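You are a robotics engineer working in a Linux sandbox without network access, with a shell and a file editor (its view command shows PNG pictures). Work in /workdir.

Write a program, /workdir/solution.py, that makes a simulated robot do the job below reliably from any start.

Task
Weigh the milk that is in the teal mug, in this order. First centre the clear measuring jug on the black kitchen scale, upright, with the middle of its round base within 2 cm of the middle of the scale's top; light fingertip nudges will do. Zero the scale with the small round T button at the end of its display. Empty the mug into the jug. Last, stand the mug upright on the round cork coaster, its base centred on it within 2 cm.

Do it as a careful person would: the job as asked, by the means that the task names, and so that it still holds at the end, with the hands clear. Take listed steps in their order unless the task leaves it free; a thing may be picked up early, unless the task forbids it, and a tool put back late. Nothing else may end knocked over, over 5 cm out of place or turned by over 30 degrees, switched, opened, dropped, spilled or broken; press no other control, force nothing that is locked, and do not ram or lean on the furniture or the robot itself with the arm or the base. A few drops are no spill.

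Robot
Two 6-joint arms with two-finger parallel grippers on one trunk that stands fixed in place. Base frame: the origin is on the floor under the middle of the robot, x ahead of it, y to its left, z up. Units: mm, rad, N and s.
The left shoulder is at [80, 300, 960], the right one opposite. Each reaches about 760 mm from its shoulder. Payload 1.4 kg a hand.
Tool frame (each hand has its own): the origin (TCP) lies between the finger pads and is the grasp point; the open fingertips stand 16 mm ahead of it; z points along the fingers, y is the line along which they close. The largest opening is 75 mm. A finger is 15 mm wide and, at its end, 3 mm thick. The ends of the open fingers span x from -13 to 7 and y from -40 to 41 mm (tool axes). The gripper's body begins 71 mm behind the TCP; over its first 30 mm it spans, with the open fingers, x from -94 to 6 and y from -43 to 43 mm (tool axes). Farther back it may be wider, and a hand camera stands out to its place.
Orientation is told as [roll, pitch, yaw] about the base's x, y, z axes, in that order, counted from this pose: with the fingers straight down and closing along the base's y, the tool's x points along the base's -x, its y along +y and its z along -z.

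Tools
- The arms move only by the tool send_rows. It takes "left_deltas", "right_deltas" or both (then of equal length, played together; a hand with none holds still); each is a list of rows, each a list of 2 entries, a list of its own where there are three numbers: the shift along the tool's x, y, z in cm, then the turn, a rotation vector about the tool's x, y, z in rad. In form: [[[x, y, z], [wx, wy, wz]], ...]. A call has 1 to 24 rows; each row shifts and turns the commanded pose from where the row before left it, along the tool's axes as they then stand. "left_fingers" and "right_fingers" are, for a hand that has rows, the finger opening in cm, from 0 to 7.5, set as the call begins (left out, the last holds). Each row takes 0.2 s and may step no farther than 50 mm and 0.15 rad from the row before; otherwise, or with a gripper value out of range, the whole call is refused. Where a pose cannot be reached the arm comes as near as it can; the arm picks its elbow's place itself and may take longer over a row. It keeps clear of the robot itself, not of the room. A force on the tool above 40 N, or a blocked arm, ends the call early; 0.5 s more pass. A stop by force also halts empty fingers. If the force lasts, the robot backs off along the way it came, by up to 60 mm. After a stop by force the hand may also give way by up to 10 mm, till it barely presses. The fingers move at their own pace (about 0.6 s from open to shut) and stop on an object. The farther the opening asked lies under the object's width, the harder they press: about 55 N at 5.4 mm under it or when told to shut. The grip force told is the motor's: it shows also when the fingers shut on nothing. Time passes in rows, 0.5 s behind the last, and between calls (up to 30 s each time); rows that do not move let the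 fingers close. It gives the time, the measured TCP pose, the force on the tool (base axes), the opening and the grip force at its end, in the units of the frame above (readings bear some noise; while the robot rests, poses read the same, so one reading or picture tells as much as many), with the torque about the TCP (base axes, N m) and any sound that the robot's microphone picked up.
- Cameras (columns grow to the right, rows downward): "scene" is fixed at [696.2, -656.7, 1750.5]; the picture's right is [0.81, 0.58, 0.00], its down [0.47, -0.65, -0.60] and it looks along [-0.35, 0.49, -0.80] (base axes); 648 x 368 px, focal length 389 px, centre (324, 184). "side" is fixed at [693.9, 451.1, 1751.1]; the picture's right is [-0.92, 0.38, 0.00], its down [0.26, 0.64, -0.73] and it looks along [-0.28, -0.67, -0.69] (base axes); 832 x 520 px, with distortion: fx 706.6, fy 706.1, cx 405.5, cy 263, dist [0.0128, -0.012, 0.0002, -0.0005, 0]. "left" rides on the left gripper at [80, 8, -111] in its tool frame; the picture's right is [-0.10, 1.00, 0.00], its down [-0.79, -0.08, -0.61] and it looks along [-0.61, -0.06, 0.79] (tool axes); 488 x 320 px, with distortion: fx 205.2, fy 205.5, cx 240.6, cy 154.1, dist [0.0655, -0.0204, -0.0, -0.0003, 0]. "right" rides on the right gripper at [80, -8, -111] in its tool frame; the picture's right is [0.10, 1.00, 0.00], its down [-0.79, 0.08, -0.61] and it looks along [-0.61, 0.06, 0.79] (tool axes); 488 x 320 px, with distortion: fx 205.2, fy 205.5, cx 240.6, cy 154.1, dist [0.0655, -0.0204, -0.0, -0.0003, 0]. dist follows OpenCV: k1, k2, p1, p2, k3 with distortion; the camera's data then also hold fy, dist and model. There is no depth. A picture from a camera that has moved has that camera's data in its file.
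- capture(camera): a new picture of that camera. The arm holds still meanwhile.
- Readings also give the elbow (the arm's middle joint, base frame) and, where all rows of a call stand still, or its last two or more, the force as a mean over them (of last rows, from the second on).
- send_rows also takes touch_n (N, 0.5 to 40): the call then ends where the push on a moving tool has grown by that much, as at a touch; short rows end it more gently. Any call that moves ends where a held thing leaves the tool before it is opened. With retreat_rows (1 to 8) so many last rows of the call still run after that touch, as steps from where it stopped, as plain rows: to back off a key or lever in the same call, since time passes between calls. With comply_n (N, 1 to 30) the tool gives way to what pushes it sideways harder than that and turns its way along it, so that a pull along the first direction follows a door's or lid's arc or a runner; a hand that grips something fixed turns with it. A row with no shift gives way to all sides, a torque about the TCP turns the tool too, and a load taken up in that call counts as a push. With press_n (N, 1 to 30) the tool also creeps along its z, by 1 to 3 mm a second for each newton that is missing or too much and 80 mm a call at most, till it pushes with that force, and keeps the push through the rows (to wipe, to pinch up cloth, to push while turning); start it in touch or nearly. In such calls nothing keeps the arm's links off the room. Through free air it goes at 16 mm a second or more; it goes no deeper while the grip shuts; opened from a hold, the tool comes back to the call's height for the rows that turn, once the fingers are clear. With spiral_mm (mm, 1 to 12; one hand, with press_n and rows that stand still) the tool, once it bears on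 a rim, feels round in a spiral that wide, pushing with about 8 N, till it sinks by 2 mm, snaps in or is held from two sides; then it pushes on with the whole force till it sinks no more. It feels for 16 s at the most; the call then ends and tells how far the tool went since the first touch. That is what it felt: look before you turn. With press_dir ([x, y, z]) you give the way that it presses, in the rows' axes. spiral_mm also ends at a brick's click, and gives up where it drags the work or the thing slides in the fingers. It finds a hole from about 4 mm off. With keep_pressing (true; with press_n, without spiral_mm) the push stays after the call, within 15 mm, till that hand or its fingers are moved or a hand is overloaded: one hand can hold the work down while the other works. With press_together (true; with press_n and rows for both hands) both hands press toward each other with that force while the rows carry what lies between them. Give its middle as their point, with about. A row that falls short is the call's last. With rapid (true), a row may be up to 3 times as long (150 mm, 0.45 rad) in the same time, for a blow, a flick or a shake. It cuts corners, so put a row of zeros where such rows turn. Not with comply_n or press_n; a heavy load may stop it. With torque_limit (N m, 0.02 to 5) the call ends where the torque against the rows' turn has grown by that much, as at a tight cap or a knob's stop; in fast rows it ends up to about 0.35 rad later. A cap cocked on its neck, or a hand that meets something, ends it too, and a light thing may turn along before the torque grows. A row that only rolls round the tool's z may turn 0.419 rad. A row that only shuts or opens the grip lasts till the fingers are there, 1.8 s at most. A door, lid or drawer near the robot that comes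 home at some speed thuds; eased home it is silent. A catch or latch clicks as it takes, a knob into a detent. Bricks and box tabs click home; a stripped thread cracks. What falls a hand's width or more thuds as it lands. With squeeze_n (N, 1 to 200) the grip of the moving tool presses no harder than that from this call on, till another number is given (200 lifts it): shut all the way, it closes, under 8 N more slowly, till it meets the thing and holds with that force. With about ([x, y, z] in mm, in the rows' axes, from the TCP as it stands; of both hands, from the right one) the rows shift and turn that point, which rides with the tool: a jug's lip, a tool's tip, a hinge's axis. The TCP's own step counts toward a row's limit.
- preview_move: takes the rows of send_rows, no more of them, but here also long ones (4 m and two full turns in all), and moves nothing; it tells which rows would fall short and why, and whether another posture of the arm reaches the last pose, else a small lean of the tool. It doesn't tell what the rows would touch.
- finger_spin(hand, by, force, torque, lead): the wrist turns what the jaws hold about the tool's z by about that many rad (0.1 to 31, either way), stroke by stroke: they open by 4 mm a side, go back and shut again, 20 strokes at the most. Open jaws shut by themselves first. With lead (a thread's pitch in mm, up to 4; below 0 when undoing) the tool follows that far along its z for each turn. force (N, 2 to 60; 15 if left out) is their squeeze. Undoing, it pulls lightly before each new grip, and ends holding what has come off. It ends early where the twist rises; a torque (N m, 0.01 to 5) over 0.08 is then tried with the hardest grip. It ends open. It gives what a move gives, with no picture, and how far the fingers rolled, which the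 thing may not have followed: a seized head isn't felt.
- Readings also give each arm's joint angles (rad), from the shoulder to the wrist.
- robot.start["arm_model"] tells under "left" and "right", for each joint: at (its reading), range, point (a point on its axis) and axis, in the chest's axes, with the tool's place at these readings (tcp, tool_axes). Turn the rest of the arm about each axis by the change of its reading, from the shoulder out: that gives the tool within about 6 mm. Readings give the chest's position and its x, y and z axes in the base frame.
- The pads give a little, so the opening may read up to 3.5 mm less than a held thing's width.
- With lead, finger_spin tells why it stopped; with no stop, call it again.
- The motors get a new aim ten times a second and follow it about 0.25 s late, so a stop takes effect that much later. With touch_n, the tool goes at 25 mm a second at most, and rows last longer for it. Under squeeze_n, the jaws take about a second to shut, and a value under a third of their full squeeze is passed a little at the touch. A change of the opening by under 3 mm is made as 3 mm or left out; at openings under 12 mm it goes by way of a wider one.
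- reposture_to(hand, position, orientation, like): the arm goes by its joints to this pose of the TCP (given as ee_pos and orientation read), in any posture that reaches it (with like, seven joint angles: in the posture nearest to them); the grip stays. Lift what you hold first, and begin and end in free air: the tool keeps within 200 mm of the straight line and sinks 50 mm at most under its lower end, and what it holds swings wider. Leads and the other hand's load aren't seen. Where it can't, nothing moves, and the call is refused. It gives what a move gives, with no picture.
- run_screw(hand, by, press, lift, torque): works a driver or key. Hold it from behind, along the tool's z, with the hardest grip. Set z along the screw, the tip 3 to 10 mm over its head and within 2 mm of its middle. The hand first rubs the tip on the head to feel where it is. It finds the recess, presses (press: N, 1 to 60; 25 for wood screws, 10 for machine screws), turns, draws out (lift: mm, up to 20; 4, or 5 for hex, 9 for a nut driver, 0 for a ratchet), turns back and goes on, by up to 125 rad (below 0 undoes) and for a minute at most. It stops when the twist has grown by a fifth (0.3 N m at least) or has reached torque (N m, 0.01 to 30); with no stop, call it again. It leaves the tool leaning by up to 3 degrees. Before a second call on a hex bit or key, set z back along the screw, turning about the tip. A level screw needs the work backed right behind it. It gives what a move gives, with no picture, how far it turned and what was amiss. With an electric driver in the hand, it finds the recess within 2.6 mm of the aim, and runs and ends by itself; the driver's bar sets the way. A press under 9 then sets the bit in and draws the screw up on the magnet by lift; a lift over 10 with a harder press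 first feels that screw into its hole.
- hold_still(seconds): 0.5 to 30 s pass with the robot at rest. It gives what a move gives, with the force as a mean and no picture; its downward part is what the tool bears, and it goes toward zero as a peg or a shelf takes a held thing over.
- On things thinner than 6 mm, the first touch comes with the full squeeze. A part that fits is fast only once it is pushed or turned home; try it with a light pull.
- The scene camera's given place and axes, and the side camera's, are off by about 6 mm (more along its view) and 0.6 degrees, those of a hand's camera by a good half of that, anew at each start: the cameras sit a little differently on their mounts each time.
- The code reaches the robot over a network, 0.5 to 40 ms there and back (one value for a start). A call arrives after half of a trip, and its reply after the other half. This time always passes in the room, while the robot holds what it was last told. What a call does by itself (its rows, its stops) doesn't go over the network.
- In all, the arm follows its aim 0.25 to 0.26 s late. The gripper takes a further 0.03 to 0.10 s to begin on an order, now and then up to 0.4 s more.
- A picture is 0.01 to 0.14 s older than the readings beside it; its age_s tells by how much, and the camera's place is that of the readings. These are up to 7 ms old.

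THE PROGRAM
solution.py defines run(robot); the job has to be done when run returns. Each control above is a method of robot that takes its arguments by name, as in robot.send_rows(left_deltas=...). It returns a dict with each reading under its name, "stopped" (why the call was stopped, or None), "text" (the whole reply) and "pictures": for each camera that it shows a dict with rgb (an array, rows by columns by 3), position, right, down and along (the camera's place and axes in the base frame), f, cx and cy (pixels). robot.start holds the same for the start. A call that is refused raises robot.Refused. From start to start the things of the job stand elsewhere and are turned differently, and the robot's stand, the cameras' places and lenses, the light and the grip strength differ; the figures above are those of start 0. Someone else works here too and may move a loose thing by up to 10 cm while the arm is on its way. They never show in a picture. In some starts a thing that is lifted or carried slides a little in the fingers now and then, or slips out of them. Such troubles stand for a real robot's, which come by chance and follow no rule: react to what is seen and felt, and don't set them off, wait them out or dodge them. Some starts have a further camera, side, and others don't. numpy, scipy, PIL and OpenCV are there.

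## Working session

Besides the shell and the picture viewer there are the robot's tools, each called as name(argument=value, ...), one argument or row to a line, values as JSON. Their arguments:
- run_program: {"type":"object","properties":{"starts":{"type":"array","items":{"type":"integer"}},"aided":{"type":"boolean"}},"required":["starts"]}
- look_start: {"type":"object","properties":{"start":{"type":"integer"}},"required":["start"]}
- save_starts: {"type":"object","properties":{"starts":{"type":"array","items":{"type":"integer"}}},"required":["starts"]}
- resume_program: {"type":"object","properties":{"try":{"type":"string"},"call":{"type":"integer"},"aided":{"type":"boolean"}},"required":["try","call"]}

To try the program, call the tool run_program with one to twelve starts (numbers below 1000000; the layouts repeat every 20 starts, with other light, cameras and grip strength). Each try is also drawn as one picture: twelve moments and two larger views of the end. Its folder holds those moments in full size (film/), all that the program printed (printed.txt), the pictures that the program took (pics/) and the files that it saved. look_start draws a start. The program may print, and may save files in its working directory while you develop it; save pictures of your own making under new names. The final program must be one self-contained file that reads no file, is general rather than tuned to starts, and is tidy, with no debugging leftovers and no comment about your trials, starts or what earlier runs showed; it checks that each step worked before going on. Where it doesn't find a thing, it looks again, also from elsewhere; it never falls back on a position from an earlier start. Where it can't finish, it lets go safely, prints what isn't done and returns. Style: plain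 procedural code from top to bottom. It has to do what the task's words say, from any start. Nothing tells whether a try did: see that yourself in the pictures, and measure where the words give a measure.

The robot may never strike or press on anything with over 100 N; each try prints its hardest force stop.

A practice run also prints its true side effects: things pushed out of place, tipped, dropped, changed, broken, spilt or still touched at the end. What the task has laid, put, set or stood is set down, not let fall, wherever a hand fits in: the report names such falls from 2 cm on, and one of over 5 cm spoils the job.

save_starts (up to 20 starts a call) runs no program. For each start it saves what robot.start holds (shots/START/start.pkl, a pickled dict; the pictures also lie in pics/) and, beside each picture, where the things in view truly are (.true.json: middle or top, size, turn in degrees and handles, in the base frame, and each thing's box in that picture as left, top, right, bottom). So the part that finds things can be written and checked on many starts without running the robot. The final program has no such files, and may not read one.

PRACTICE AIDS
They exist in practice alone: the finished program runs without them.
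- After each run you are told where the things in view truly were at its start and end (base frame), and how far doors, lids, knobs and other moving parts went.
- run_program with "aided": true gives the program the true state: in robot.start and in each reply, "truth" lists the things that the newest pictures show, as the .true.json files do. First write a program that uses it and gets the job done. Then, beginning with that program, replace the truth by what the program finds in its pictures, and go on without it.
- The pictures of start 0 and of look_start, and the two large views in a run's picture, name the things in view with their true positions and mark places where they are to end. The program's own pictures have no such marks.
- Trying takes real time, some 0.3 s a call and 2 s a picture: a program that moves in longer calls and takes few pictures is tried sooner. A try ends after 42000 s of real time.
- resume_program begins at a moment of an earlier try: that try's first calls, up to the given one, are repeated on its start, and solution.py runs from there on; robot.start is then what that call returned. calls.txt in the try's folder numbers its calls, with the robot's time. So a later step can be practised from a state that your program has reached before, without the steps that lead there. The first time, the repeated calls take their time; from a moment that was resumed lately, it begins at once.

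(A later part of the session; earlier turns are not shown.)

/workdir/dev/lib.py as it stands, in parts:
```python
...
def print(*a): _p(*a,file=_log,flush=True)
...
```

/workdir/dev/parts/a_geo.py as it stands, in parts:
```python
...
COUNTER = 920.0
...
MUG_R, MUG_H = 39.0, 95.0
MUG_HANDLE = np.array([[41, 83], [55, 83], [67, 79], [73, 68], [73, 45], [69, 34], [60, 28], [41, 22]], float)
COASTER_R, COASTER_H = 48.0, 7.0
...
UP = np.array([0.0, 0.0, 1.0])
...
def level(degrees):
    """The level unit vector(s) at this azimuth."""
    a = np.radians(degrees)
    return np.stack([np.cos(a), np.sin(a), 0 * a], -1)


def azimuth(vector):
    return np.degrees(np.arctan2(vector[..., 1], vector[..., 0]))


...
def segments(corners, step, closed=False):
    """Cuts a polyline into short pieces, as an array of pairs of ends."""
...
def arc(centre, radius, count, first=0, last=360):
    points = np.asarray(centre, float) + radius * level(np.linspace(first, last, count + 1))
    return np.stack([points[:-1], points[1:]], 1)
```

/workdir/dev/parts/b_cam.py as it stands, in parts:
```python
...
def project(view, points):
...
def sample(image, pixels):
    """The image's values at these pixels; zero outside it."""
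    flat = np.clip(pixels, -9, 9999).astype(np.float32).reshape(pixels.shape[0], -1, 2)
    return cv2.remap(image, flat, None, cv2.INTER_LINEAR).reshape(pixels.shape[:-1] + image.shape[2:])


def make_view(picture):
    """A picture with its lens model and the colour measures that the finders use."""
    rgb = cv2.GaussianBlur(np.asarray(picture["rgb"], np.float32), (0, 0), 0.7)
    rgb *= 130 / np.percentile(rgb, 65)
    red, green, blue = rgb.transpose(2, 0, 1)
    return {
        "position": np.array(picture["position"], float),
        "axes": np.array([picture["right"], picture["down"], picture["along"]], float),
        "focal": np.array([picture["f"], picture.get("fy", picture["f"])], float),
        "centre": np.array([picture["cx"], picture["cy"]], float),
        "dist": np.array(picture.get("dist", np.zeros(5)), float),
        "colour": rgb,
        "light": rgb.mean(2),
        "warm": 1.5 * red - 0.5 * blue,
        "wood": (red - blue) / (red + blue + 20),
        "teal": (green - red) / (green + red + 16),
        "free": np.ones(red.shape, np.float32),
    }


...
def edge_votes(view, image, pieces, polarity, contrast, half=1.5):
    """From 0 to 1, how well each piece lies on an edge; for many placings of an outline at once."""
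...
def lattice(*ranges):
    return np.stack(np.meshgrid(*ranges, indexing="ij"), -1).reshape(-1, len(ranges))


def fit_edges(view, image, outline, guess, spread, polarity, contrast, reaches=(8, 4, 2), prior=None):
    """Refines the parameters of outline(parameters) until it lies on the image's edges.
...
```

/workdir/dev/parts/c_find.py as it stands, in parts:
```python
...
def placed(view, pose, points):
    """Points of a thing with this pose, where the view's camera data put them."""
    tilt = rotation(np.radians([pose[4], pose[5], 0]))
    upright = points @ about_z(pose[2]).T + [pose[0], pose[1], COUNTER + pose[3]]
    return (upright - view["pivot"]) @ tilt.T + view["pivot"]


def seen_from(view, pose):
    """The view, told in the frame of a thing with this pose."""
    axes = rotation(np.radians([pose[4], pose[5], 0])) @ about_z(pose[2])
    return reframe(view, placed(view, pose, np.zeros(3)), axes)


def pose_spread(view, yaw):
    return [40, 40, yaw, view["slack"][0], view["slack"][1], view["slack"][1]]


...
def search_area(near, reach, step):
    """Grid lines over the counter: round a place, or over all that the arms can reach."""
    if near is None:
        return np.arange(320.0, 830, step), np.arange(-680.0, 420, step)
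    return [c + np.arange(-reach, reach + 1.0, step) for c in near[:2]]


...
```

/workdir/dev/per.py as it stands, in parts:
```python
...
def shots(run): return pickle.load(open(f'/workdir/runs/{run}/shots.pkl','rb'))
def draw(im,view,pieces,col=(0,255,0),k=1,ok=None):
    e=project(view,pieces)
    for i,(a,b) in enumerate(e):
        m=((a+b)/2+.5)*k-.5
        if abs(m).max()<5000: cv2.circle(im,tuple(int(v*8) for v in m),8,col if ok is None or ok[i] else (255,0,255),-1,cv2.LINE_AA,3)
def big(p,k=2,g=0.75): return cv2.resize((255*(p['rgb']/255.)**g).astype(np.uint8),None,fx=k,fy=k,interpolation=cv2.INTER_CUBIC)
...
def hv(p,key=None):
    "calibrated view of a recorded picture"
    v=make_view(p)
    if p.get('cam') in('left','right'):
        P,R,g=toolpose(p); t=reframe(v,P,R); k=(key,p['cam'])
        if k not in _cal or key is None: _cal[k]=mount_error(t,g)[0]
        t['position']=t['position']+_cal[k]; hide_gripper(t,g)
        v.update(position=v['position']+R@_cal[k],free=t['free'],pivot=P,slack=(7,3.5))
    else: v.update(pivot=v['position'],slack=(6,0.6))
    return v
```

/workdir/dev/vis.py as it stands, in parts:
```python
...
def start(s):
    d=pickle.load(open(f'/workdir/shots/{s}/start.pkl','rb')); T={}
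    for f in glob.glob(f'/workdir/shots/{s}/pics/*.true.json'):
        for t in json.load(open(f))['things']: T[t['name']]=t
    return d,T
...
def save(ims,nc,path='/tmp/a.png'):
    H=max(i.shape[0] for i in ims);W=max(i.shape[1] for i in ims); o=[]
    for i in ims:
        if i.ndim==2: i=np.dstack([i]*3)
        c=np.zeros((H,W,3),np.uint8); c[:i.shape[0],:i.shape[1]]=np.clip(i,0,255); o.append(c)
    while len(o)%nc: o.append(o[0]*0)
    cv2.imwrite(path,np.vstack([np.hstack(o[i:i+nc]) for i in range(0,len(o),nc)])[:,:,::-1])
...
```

View /tmp/a.png

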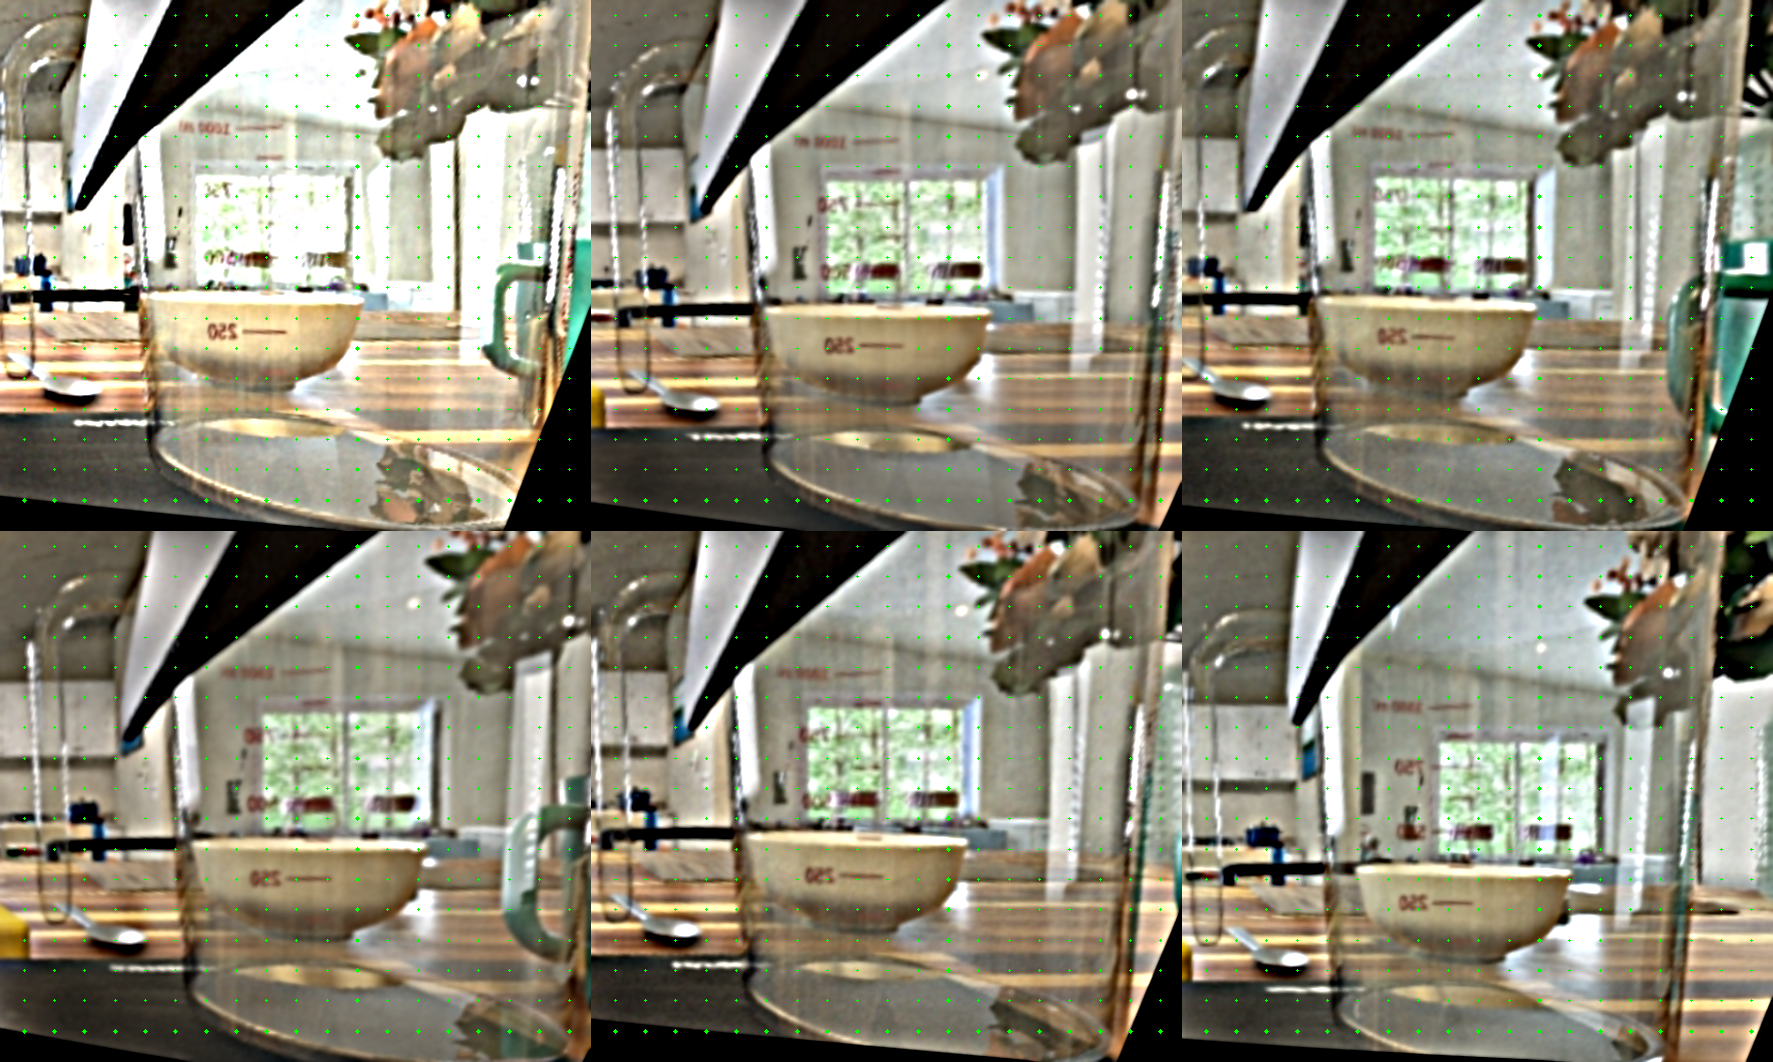

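```bash
cd /workdir/dev; sed -i 's/^FINGER = .*/FINGER = [[-59, 4, -39], [-11.6, -1, 1.2], [3.4, 0, 15], [5.4, 2.7, 14.3], [7.4, 6.4, -15.8], [7.4, 14, -34], [7.4, 22, -54]]/' parts/b_cam.py
sed -i 's/^JUG_BASE_R.*/JUG_BASE_R, JUG_RIM_R, JUG_H, JUG_BAR = 50.0, 60.0, 145.0, 99.0/' parts/a_geo.py
python - <<'E'
s=open('parts/b_cam.py').read()
s=s.replace('''        "teal": (green - red) / (green + red + 16),
''','''        "green": green - red,
        "teal": np.clip((np.minimum(green, 1.5 * blue) - red) / (green + red + 16) / 0.08 - 0.6, 0, 1),
''')
open('parts/b_cam.py','w').write(s)
E
cat > parts/c_mug.py <<'E'

def mug_outline(camera):
    """The edges of the mug's teal wall as seen from this point of the mug's frame."""
    facing, radius = azimuth(camera), MUG_R - EDGE
    half = np.degrees(np.arccos(min(0.9, radius / np.hypot(*camera[:2]))))
    left, right = radius * level(facing - half), radius * level(facing + half)
    steep = np.clip(camera[2] / np.linalg.norm(camera - MUG_R * level(facing)), 0, 1)
    foot = arc(UP * FOOT * (1 - np.sqrt(1 - steep ** 2)), radius - FOOT * (1 - steep), 14, facing - 0.8 * half, facing + 0.8 * half)
    rim = arc(UP * MUG_H, radius - (RIM if camera[2] > MUG_H else 1), 14, facing + 0.8 * half, facing - 0.8 * half)
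    return np.vstack([segments([left + UP * 90, left + UP * 12], 5), foot,
                      segments([right + UP * 12, right + UP * 90], 5), rim])
EDGE,FOOT,RIM=0.5,7,3.5


def find_mug(view, near=None, reach=150):
    """The mug's pose, without its turn: a teal wall with no teal round it."""
    xs, ys = search_area(near, reach, 6)
    spots = lattice(xs, ys, [-16.0, -8, 0, 8, 16] if near is not None else [0.0]) + UP * COUNTER
    facing = azimuth(view["position"] - spots)[:, None]
    wall = lattice([-65.0, -30, 0, 30, 65], [12.0, 35, 60, 85])
    around = np.array([[a, 49, z] for a in (-88, 88) for z in (15, 50, 85)]
                      + [[a, r, z] for a in (-45, 0, 45) for r, z in ((MUG_R, -11), (28, 104))], float)
    teal = (view["teal"] - 0.35) * view["free"]
    inside = sample(teal, project(view, spots[:, None] + MUG_R * level(facing + wall[:, 0]) + wall[:, 1:] * UP))
    outside = sample(teal, project(view, spots[:, None] + around[:, 1:2] * level(facing + around[:, 0]) + around[:, 2:] * UP))
    best = spots[np.argmax(inside.mean(1) - 0.5 * outside.mean(1) - 0.002 * np.abs(spots[:, 2] - COUNTER))]
    return fit_mug(view, [best[0], best[1], 0, best[2] - COUNTER, 0, 0], (8, 4, 2))


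def fit_mug(view, pose, reaches):
    for reach in reaches:
        pieces = mug_outline(seen_from(view, pose)["position"])
        pose, seen, found = fit_edges(view, view["green"], lambda x: placed(view, x, pieces), pose,
                                      pose_spread(view, 0.01), -1, 12, [reach], np.r_[pose[:3], 0, 0, 0])
    own = seen_from(view, pose)
    wall = lattice(azimuth(own["position"]) + np.arange(-60.0, 61, 15), np.arange(15.0, 86, 10))
    pixels = project(own, MUG_R * level(wall[:, 0]) + wall[:, 1:] * UP)
    free = sample(view["free"], pixels)
    return pose, found.mean(), (sample(view["teal"], pixels) * free).sum() / (free.sum() + 1)


def handle_votes(view, pose):
    """For each turn of the mug, 0 to 359 degrees, how much teal lies where its handle would stick out."""
    own = seen_from(view, pose)
    line = segments(MUG_HANDLE, 4).mean(1)
    points = line[:, :1] * level(np.arange(360.0))[:, None] + line[:, 1:] * UP
    wall = np.vstack([arc(UP * z, MUG_R + 4, 24)[:, 0] for z in (0, MUG_H + 2)])
    beside = view["free"].copy()
    cv2.fillConvexPoly(beside, cv2.convexHull(np.clip(project(own, wall), -2000, 2000).astype(np.int32)), 0)
    width = view["focal"][0] * 3 / np.linalg.norm(own["position"])
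    teal = cv2.GaussianBlur(view["teal"], (0, 0), max(0.5, width)) - 0.25
    return sample(teal * beside, project(own, points)).mean(1)


def coaster_outline(camera):
    rim = arc(UP * COASTER_H, COASTER_R, 48)
    rim[((camera - rim[:, 0]) * rim[:, 0] * [1, 1, 0]).sum(1) > 0, :, 2] = CN
    return rim
CN=3


def find_coaster(view, near=None, reach=150):
    """The coaster's pose: a closed round edge about a plain, warm-coloured disc."""
    spots = lattice(*search_area(near, reach, 3), [-12.0, 0, 12] if near is not None else [0.0]) + UP * COUNTER
    middle = project(view, spots[:, None] + arc(UP * COASTER_H, 25, 8)[:, 0])
    spots = spots[(sample(view["wood"] * view["free"], middle) > 0.08).mean(1) > 0.6][:30000]
    if not len(spots):
        return np.zeros(6), 0, 0
    rim = arc(UP * (COASTER_H - 2), COASTER_R, 24)
    votes = edge_votes(view, view["colour"], spots[:, None, None] + rim, 0, 12, 1.2).mean(1)
    fits = []
    for _ in range(5):
        best = spots[np.argmax(votes)]
        votes[np.linalg.norm((spots - best)[:, :2], axis=1) < 20] = -1
        pieces = coaster_outline(view["position"] - best)
        pose, seen, found = fit_edges(view, view["colour"], lambda x: placed(view, x, pieces),
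                                      [best[0], best[1], 0, best[2] - COUNTER, 0, 0], pose_spread(view, 0.01), 0, 6,
                                      (3, 2), [best[0], best[1], 0, 0, 0, 0])
        own = seen_from(view, pose)
        across = edge_votes(own, view["colour"], pieces, 0, 10, 1.2)
        spokes = np.stack([pieces[:, 0] * [0.8, 0.8, 1], pieces[:, 0] * [0.9, 0.9, 1]], 1)
        within = edge_votes(own, view["colour"], np.vstack([spokes, pieces * [0.8, 0.8, 1], pieces * [0.4, 0.4, 1]]), 0, 10, 1.2)
        fits.append((across.mean() - within.mean(), found.mean(), pose))
    fits.sort(key=lambda f: -f[0])
    return fits[0][2], fits[0][0], fits[1][0] if np.linalg.norm((fits[1][2]-fits[0][2])[:2])>15 else fits[2][0]

E
sed -i 's/slack=(6,0.6)/slack=(1,0.02)/' per.py
cat > t16.py <<'E'
from per import *
import time
t=time.time()
def mt(T): return np.array(T['mug']['centre'][:2])-19.5*level(T['mug']['yaw'])[:2]
for s in range(40):
    d,T=start(s); o=[]
    for c in('scene','side'):
        v=hv(d['pictures'][c]); x,a,b=find_mug(v); h=handle_votes(v,x); o.append(f'M{(x[:2]-mt(T)).round()} {a:.2f} {b:.2f} h{h.argmax()} {h.max():.2f}')
        x,a,b=find_coaster(v); o.append(f'C{(x[:2]-T["coaster"]["centre"][:2]).round()} {a:.2f} {b:.2f} |')
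    print(s,*o)
print(time.time()-t)
E
cat > t17.py <<'E'
from per import *
def mt(T): return np.array(T['mug']['centre'][:2])-19.5*level(T['mug']['yaw'])[:2]
ims=[]
for s in (0,1,2,3,5,6,7,8,10,11,15,19):
    o=[]
    for p in shots(f'006_start{s}'):
        v=hv(p,s); im=None
        if p['tag'] in('R4','R5'):
            c=mt(p['truth']); x,a,b=find_mug(v,c); e=x.copy(); e[:2]-=c; h=handle_votes(v,x); o.append(f'{e[[0,1,3,4,5]]} {a:.2f} {b:.2f} h{h.argmax()} {h.max():.2f}')
            im=big(p,3); draw(im,v,placed(v,x,mug_outline(seen_from(v,x)['position'])),k=3,col=(255,0,0)); L=segments(MUG_HANDLE,4); draw(im,v,placed(v,x,L[...,:1]*level(h.argmax())+L[...,1:]*UP),k=3,col=(255,255,0)); m=project(v,placed(v,x,UP*45))
        if p['tag']=='R6':
            c=np.array(p['truth']['coaster']['centre'][:2]); x,a,b=find_coaster(v,c); e=x.copy(); e[:2]-=c; o.append(f'{e[[0,1,3,4,5]]} {a:.2f} {b:.2f}')
            im=big(p,3); draw(im,v,placed(v,x,coaster_outline(seen_from(v,x)['position'])),k=3); m=project(v,placed(v,x,UP*5))
        if im is not None and s in(0,5,6,19): ims.append(cv2.getRectSubPix(im,(480,480),tuple(m*3))[::-1,::-1])
    print(s,*o)
save(ims[0::3]+ims[1::3]+ims[2::3],4)
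E
python t16.py; python t17.py
```

```text
0 [ 8.4 -0.7  2.8 -2.2  1.4] 0.63 0.16 [ 7.6  0.3  5.1 -1.1  1.3] 0.65 0.94 h90 0.59 [ 7.  -0.9  6.   1.3  0.3] 0.42 0.84 h96 0.54
1 [ 8.7  1.8  4.  -1.8 -0.3] 0.56 0.17 [22.9  7.3  4.4  1.   3.4] 0.65 0.93 h92 0.58 [ 5.6  4.   8.5 -1.5  2.3] 0.33 0.74 h87 0.51
2 [ 7.2 -4.   5.4 -4.5 -0.4] 0.58 0.16 [ 5.5  7.1  6.  -2.6 -2.6] 0.62 0.92 h92 0.53 [-7.5  7.1 12.4 -4.6  1.1] 0.13 0.74 h74 0.43
3 [ 9.2  4.3 -4.6 -1.6  3.2] 0.51 0.17 [ 9.2 -1.4 -2.5 -2.7  2.7] 0.58 0.93 h90 0.56 [ 9.3 -0.8 -3.8 -1.3  3.2] 0.25 0.84 h88 0.55
5 [ 8.9 -3.3  0.3  1.2  1.5] 0.53 0.14 [ 1.1 -7.3  0.2  1.2  0.7] 0.62 0.94 h87 0.49 [4.6 0.8 1.7 2.9 4.5] 0.18 0.82 h81 0.55
6 [ 8.2  2.6 -4.2  0.2  3.3] 0.50 0.16 [ 1.2 -1.3 -4.2 -0.1  2.2] 0.67 0.88 h90 0.44 [43.4 -3.5 -3.7 -2.1 -1. ] 0.17 0.91 h289 0.40
7 [113.3 -56.6  15.7   4.5   1.1] 0.19 0.16 [ 6.2 -4.8  3.7  0.2 -1.5] 0.63 0.91 h88 0.55 [-0.8  2.3 12.4  2.4 -0.5] 0.53 0.78 h84 0.53
8 [9.5 3.3 0.4 0.1 2.2] 0.56 0.21 [117.6   1.9 -17.2  -0.4  15.2] 0.37 0.89 h212 0.05 [ 66.1 -32.5   4.3   0.4  -2.8] 0.18 0.83 h43 0.47
10 [ 9.4  1.2 -2.2 -1.4  2.6] 0.54 0.17 [ 3.3  0.2 -8.1 -0.9  2.8] 0.78 0.82 h93 0.44 [ 7.4  1.6 -0.1 -0.4  4.5] 0.50 0.75 h86 0.50
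11 [8.6 0.2 2.5 0.4 0.5] 0.53 0.11 [97.6  3.  -2.7 -2.7 12.7] 0.30 0.91 h81 0.11 [2.5 2.3 6.4 0.3 1.4] 0.10 0.74 h82 0.46
15 [ 8.3 -0.8 -1.   0.2  2.7] 0.57 0.13 [ 1.2 -1.9 -0.7 -0.7  1.4] 0.60 0.86 h89 0.46 [123.9 -65.9   4.2  -1.5  -4.3] 0.23 0.90 h56 0.64
19 [ 9.2  7.3  0.1 -2.   3.8] 0.55 0.14 [ 5.4  1.5 -0.2 -2.3  2.5] 0.63 0.93 h92 0.51 [ 9.   0.8 -0.7 -1.6  5.6] 0.35 0.77 h84 0.50Traceback (most recent call last):
  File "/workdir/dev/t16.py", line 9, in <module>
    x,a,b=find_coaster(v); o.append(f'C{(x[:2]-T["coaster"]["centre"][:2]).round()} {a:.2f} {b:.2f} |')
          ~~~~~~~~~~~~^^^
  File "/workdir/dev/parts/c_mug.py", line 66, in find_coaster
    spots = spots[(sample(view["wood"] * view["free"], middle) > 0.08).mean(1) > 0.6][:30000]
                   ~~~~~~^^^^^^^^^^^^^^^^^^^^^^^^^^^^^^^^^^^^^
  File "/workdir/dev/parts/b_cam.py", line 19, in sample
    return cv2.remap(image, flat, None, cv2.INTER_LINEAR).reshape(pixels.shape[:-1] + image.shape[2:])
           ~~~~~~~~~^^^^^^^^^^^^^^^^^^^^^^^^^^^^^^^^^^^^^
cv2.error: OpenCV(4.12.0) /io/opencv/modules/imgproc/src/imgwarp.cpp:1713: error: (-215:Assertion failed) dst.cols < SHRT_MAX && dst.rows < SHRT_MAX && src.cols < SHRT_MAX && src.rows < SHRT_MAX in function 'remap'
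```

View /tmp/a.png

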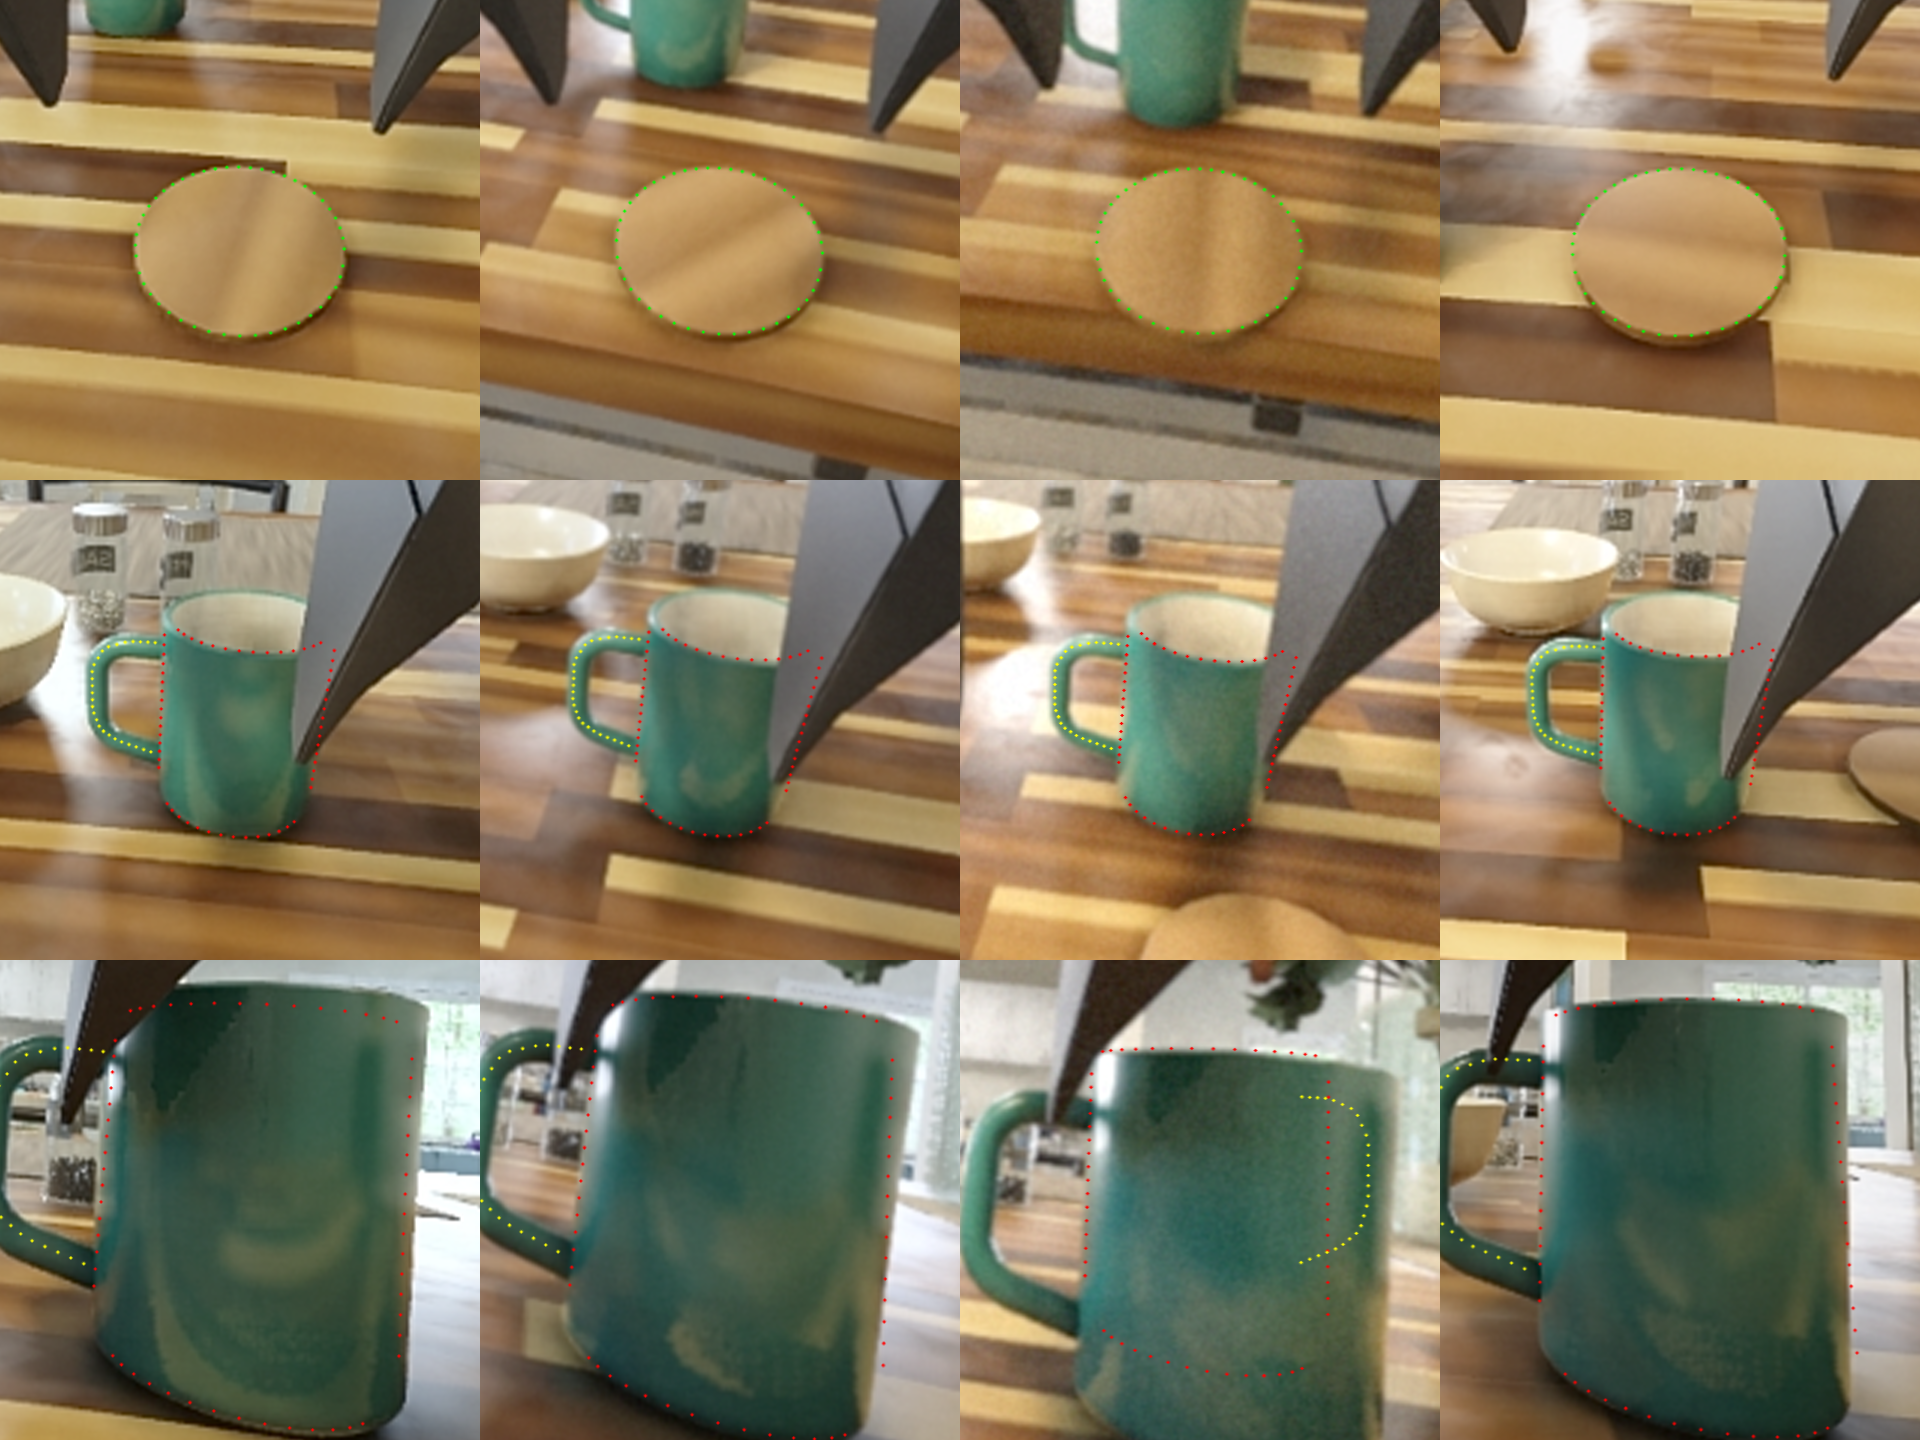

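```bash
cd /workdir/dev; python - <<'E'
s=open('parts/b_cam.py').read()
s=s.replace('''    flat = np.clip(pixels, -9, 9999).astype(np.float32).reshape(pixels.shape[0], -1, 2)
    return cv2.remap(image, flat, None, cv2.INTER_LINEAR).reshape(pixels.shape[:-1] + image.shape[2:])
''','''    flat = np.clip(pixels, -9, 9999).astype(np.float32).reshape(-1, 2)
    rows = np.pad(flat, ((0, -len(flat) % 1024), (0, 0))).reshape(-1, 1024, 2)
    values = cv2.remap(image, rows, None, cv2.INTER_LINEAR).reshape((-1,) + image.shape[2:])
    return values[:len(flat)].reshape(pixels.shape[:-1] + image.shape[2:])
''')
open('parts/b_cam.py','w').write(s)
s=open('parts/c_mug.py').read()
a=s.index('def find_mug'); b=s.index('def handle_votes')
s=s[:a]+'''def mug_votes(view, spots):
    """For a mug at each of these spots: the share of teal on its wall, and just outside it."""
    toward = view["position"] - spots
    facing = azimuth(toward)[:, None]
    half = np.degrees(np.arccos(np.minimum(0.9, MUG_R / np.hypot(toward[:, :1], toward[:, 1:2]))))
    wall = [[a, MUG_R, z] for a in (-0.7, -0.35, 0, 0.35, 0.7) for z in (10, 35, 60, 88)]
    around = [[a, MUG_R + 6, z] for a in (-1, 1) for z in (12, 40, 60, 85)]
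    around += [[a, r, z] for a in (-0.6, -0.2, 0.2, 0.6) for r, z in ((MUG_R, -7), (MUG_R - 8, MUG_H + 6))]
    teal = (view["teal"] - 0.4) * view["free"]
    shares = []
    for part in (np.array(wall), np.array(around)):
        points = spots[:, None] + part[:, 1:2] * level(facing + half * part[:, 0]) + part[:, 2:] * UP
        shares.append(sample(teal, project(view, points)).mean(1) + 0.4)
    return shares


def find_mug(view, near=None, reach=150):
    """The mug's pose, without its turn: a teal wall with no teal round it."""
    spots = lattice(*search_area(near, reach, 7), COUNTER + view["slack"][1] * np.arange(-6.0, 7, 2))
    for step in (3, 0):
        inside, outside = mug_votes(view, spots)
        best = spots[np.argmax(inside - outside - 0.001 * np.abs(spots[:, 2] - COUNTER))]
        spots = best + step * lattice(*[np.arange(-4.0, 5)] * 3) * [1, 1, min(1, view["slack"][1])]
    return fit_mug(view, [best[0], best[1], 0, best[2] - COUNTER, 0, 0])


def fit_mug(view, pose):
    for name, polarity, reach in (("green", -1, 5), ("colour", 0, 4), ("colour", 0, 2)):
        pieces = mug_outline(seen_from(view, pose)["position"])
        pose, seen, found = fit_edges(view, view[name], lambda x: placed(view, x, pieces), pose,
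                                      pose_spread(view, 0.01), polarity, 15, [reach], np.r_[pose[:3], 0, 0, 0])
    inside, outside = mug_votes(seen_from(view, pose), np.zeros((1, 3)))
    return pose, found.mean(), (inside - outside)[0]


'''+s[b:]
s=s.replace('CN=3','CN=7').replace('[:30000]','').replace('EDGE,FOOT,RIM=0.5','EDGE,FOOT,RIM=0')
open('parts/c_mug.py','w').write(s)
E
python t16.py; python t17.py
```

```text
0 M[7. 7.] 0.88 0.39 h91 0.22 C[3. 6.] 0.55 0.41 | M[8. 5.] 0.95 0.83 h69 0.00 C[10.  5.] 0.47 0.15 |
1 M[7. 3.] 0.97 0.60 h89 0.35 C[5. 2.] 0.55 0.29 | M[5. 3.] 0.87 0.79 h88 0.41 C[7. 5.] 0.48 0.20 |
2 M[ 4. -2.] 0.97 0.69 h91 0.21 C[ 9. -4.] 0.46 0.20 | M[  4. -12.] 0.82 0.66 h61 0.00 C[  4. -19.] 0.43 0.22 |
3 M[-5.  9.] 0.88 0.71 h89 0.13 C[-5.  9.] 0.45 0.30 | M[ 5. -2.] 0.92 0.74 h89 0.21 C[ 7. -2.] 0.40 0.21 |
4 M[-6.  4.] 0.88 0.74 h90 0.28 C[-7.  2.] 0.45 0.41 | M[-5. 14.] 0.87 0.71 h86 0.00 C[-4. 11.] 0.44 0.26 |
5 M[ 3. -2.] 1.00 0.40 h90 0.42 C[ 3. -3.] 0.44 0.23 | M[ -9. -11.] 0.88 0.78 h91 0.36 C[-11. -13.] 0.40 0.19 |
6 M[-0.  9.] 0.92 0.73 h89 0.37 C[170. 331.] 0.40 0.39 | M[ 3. -7.] 0.92 0.87 h40 0.00 C[ 3. -6.] 0.38 0.19 |
7 M[-8.  8.] 0.93 0.71 h90 -0.03 C[-6.  5.] 0.50 0.25 | M[1. 2.] 0.93 0.75 h90 0.15 C[1. 1.] 0.50 0.27 |
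8 M[ -3. -13.] 0.88 0.68 h90 0.32 C[ -3. -18.] 0.47 0.15 | M[2. 2.] 0.95 0.65 h90 0.36 C[3. 1.] 0.57 0.25 |
9 M[-3.  8.] 0.80 0.76 h90 0.40 C[-6.  5.] 0.46 0.37 | M[-6.  5.] 0.77 0.68 h59 0.00 C[-7.  5.] 0.36 0.23 |
10 M[-1.  2.] 0.93 0.66 h90 0.55 C[-5.  2.] 0.48 0.32 | M[-3. 11.] 0.95 0.87 h51 0.00 C[-4. 10.] 0.28 0.11 |
11 M[ 9. -7.] 0.95 0.64 h90 0.23 C[ 67. 268.] 0.28 0.21 | M[ -4. -12.] 0.90 0.79 h81 0.00 C[ -4. -12.] 0.50 0.29 |
12 M[ 2. -5.] 0.88 0.66 h89 0.39 C[ 3. -6.] 0.52 0.15 | M[ 17. -20.] 0.97 0.86 h71 0.00 C[ 18. -23.] 0.49 0.21 |
13 M[-2. 12.] 0.95 0.70 h90 0.39 C[-5. 12.] 0.58 0.31 | M[ 4. 16.] 0.88 0.84 h54 0.00 C[ 5. 17.] 0.41 0.20 |
14 M[ 3. -2.] 0.97 0.62 h90 0.11 C[ 4. -2.] 0.48 0.18 | M[ -6. -10.] 0.82 0.93 h39 0.00 C[ -7. -13.] 0.35 0.19 |
15 M[-7. 15.] 0.93 0.46 h90 0.50 C[-9. 16.] 0.46 0.29 | M[4. 1.] 0.82 0.71 h88 0.38 C[ 5. -0.] 0.38 0.26 |
16 M[-10. -10.] 0.87 0.69 h90 0.30 C[-10. -13.] 0.47 0.35 | M[-11.  -3.] 0.95 0.65 h90 0.20 C[-159.  -90.] 0.19 0.15 |
17 M[-6. -6.] 0.97 0.64 h92 0.08 C[-5. -6.] 0.48 0.24 | M[ 3. -5.] 0.90 0.85 h93 0.12 C[ 2. -7.] 0.53 0.14 |
18 M[-2.  3.] 0.93 0.66 h91 0.11 C[-2.  2.] 0.43 0.27 | M[ 2. -4.] 0.92 0.76 h91 0.12 C[ 3. -5.] 0.37 0.33 |
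19 M[-2.  5.] 0.92 0.76 h90 0.41 C[-1.  3.] 0.54 0.23 | M[-2.  3.] 0.78 0.70 h40 0.00 C[-4.  6.] 0.35 0.24 |
20 M[5. 0.] 0.90 0.64 h89 0.40 C[9. 0.] 0.52 0.30 | M[-0. -0.] 0.92 0.83 h60 0.00 C[-1. -0.] 0.44 0.25 |
21 M[-1.  2.] 0.83 0.72 h89 0.30 C[2. 2.] 0.48 0.27 | M[-1.  2.] 0.93 0.78 h82 0.00 C[-0.  1.] 0.48 0.25 |
22 M[-6. -7.] 0.85 0.39 h92 0.00 C[-3. -5.] 0.51 0.36 | M[-19.  -2.] 0.92 0.79 h90 0.23 C[-20.  -3.] 0.36 0.27 |
23 M[-1.  4.] 0.95 0.62 h91 0.01 C[323. 384.] 0.18 0.16 | M[-8.  6.] 0.90 0.71 h90 0.49 C[-9.  5.] 0.59 0.17 |
24 M[-3.  8.] 1.00 0.71 h90 0.27 C[ 49. 376.] 0.48 0.41 | M[ 6. -6.] 0.88 0.90 h57 0.00 C[ 5. -6.] 0.53 0.20 |
25 M[7. 9.] 0.88 0.42 h92 0.11 C[ 61. 297.] 0.31 0.19 | M[ 0. -4.] 0.92 0.85 h90 0.28 C[ 0. -5.] 0.40 0.09 |
26 M[-6.  4.] 0.95 0.66 h90 0.38 C[-5.  2.] 0.38 0.34 | M[-3. -5.] 0.87 0.75 h89 0.27 C[-3. -7.] 0.35 0.24 |
27 M[-1. -1.] 0.98 0.72 h89 0.00 C[-3.  2.] 0.35 0.23 | M[-2.  1.] 0.93 0.67 h88 0.47 C[-2. -1.] 0.58 0.28 |
28 M[-5.  6.] 0.98 0.70 h90 0.22 C[-6.  6.] 0.53 0.22 | M[-4.  5.] 0.85 0.84 h91 0.12 C[-4.  7.] 0.54 0.16 |
29 M[-10.  13.] 0.97 0.72 h90 0.22 C[-12.  10.] 0.44 0.25 | M[-1. -9.] 0.92 0.92 h91 0.16 C[ -2. -10.] 0.43 0.19 |
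30 M[-1. -8.] 0.93 0.61 h89 0.50 C[ -2. -10.] 0.46 0.34 | M[ 0. 11.] 0.93 0.89 h92 0.04 C[ 2. 11.] 0.38 0.16 |
31 M[-2.  6.] 1.00 0.57 h89 0.38 C[0. 4.] 0.52 0.27 | M[-2.  5.] 0.87 0.74 h89 0.03 C[-2.  4.] 0.53 0.28 |
32 M[ 12. -11.] 0.93 0.60 h91 0.04 C[ 14. -13.] 0.49 0.26 | M[4. 8.] 0.88 0.83 h65 0.00 C[4. 8.] 0.56 0.28 |
33 M[ 0. -1.] 0.82 0.67 h91 0.31 C[ 2. -3.] 0.50 0.35 | M[-5.  2.] 0.82 0.82 h62 0.00 C[-6.  4.] 0.48 0.26 |
34 M[-12.   3.] 0.75 0.48 h91 0.17 C[-15.   2.] 0.53 0.25 | M[ 5. -8.] 0.75 0.63 h72 0.00 C[  5. -11.] 0.44 0.23 |
35 M[-8.  8.] 0.80 0.49 h91 0.16 C[-10.   8.] 0.45 0.44 | M[-4. -5.] 0.88 0.91 h94 0.06 C[-5. -5.] 0.45 0.20 |
36 M[2. 2.] 1.00 0.59 h90 0.28 C[ 2. -1.] 0.44 0.30 | M[-6. -2.] 0.97 0.77 h89 0.01 C[-7. -4.] 0.47 0.18 |
37 M[ 3. -3.] 0.95 0.72 h91 0.21 C[ 3. -5.] 0.50 0.40 | M[11.  0.] 0.85 0.74 h90 0.34 C[12.  2.] 0.44 0.24 |
38 M[15. -3.] 0.92 0.74 h89 0.24 C[17. -2.] 0.41 0.18 | M[ 0. -7.] 0.80 0.77 h40 0.00 C[ 1. -8.] 0.17 0.16 |
39 M[ 1. -7.] 0.97 0.63 h92 0.17 C[ 2. -7.] 0.52 0.25 | M[-6. -4.] 0.95 0.92 h91 0.03 C[-5. -5.] 0.58 0.35 |
51.791020154953
0 [ 2.1 -0.9  1.8 -2.2 -0. ] 0.62 0.16 [12.9 -0.5  4.9 -0.9  2.3] 0.63 0.69 h89 0.62 [-2.8  2.5  8.6  1.1 -1.1] 0.65 0.56 h113 0.41
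1 [ 2.5  2.   2.5 -1.9 -1.8] 0.55 0.19 [22.7  6.9  3.8  1.2  3.1] 0.68 0.71 h93 0.57 [ 1.4  3.9 10.7  1.  -0.1] 0.55 0.58 h108 0.41
2 [ 0.2 -4.5  3.  -4.3 -2.3] 0.58 0.19 [19.9  5.3  6.6 -1.3  0.5] 0.60 0.62 h92 0.62 [-3.4  4.6 16.7 -1.3 -5.2] 0.42 0.50 h108 0.41
3 [ 1.8  3.1 -7.  -1.2  1.3] 0.52 0.16 [15.8 -3.7 -2.  -1.7  3.9] 0.55 0.59 h90 0.61 [ 3.  -0.6 -1.4 -0.6  0.9] 0.58 0.63 h105 0.46
5 [ 2.3 -3.5 -2.8  1.3 -0.6] 0.53 0.14 [ 9.5 -9.  -0.8  1.8  2. ] 0.55 0.62 h87 0.57 [-2.   0.5  1.9  4.9 -1.3] 0.50 0.68 h108 0.43
6 [ 1.5  2.1 -6.5  0.4  1.5] 0.51 0.19 [ 6.6 -2.6 -4.5  0.4  3.1] 0.60 0.66 h91 0.50 [ 4.8 -0.7 -4.   1.5  0.3] 0.62 0.69 h105 0.43
7 [101.3 -56.3  12.6   4.3  -0.4] 0.18 0.16 [ 8.7 -4.9  3.4  0.  -1.1] 0.58 0.64 h88 0.59 [-5.1  2.6 14.1  3.4 -2.3] 0.47 0.55 h107 0.43
8 [ 2.5  3.2 -0.7  0.   0.6] 0.56 0.21 [ 5.3 -0.9 -2.6 -0.1  1.4] 0.63 0.55 h89 0.50 [ 0.4  2.   1.2  1.9 -0.5] 0.58 0.55 h113 0.38
10 [ 2.5  0.7 -4.4 -1.2  0.8] 0.55 0.17 [ 6.5  1.5 -8.3 -1.8  3.5] 0.78 0.69 h91 0.46 [4.2 0.9 0.6 0.9 1.7] 0.60 0.61 h106 0.42
11 [ 2.  -0.1  0.3  0.5 -1.3] 0.52 0.12 [17.7 -6.  -3.6  1.5  1.6] 0.53 0.55 h84 0.58 [-1.1  1.9  7.   2.2 -3.6] 0.48 0.60 h107 0.38
15 [ 2.  -1.3 -2.9  0.4  1. ] 0.59 0.15 [ 4.4 -2.5 -2.  -0.4  1.7] 0.60 0.61 h90 0.50 [1.7 0.4 0.4 1.9 0.1] 0.57 0.60 h109 0.39
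19 [ 2.4  6.6 -1.8 -1.8  2.1] 0.55 0.13 [ 5.2  1.8 -1.5 -2.4  2. ] 0.60 0.58 h93 0.51 [ 5.6 -0.1  0.1  0.5  2.7] 0.60 0.67 h107 0.42
```

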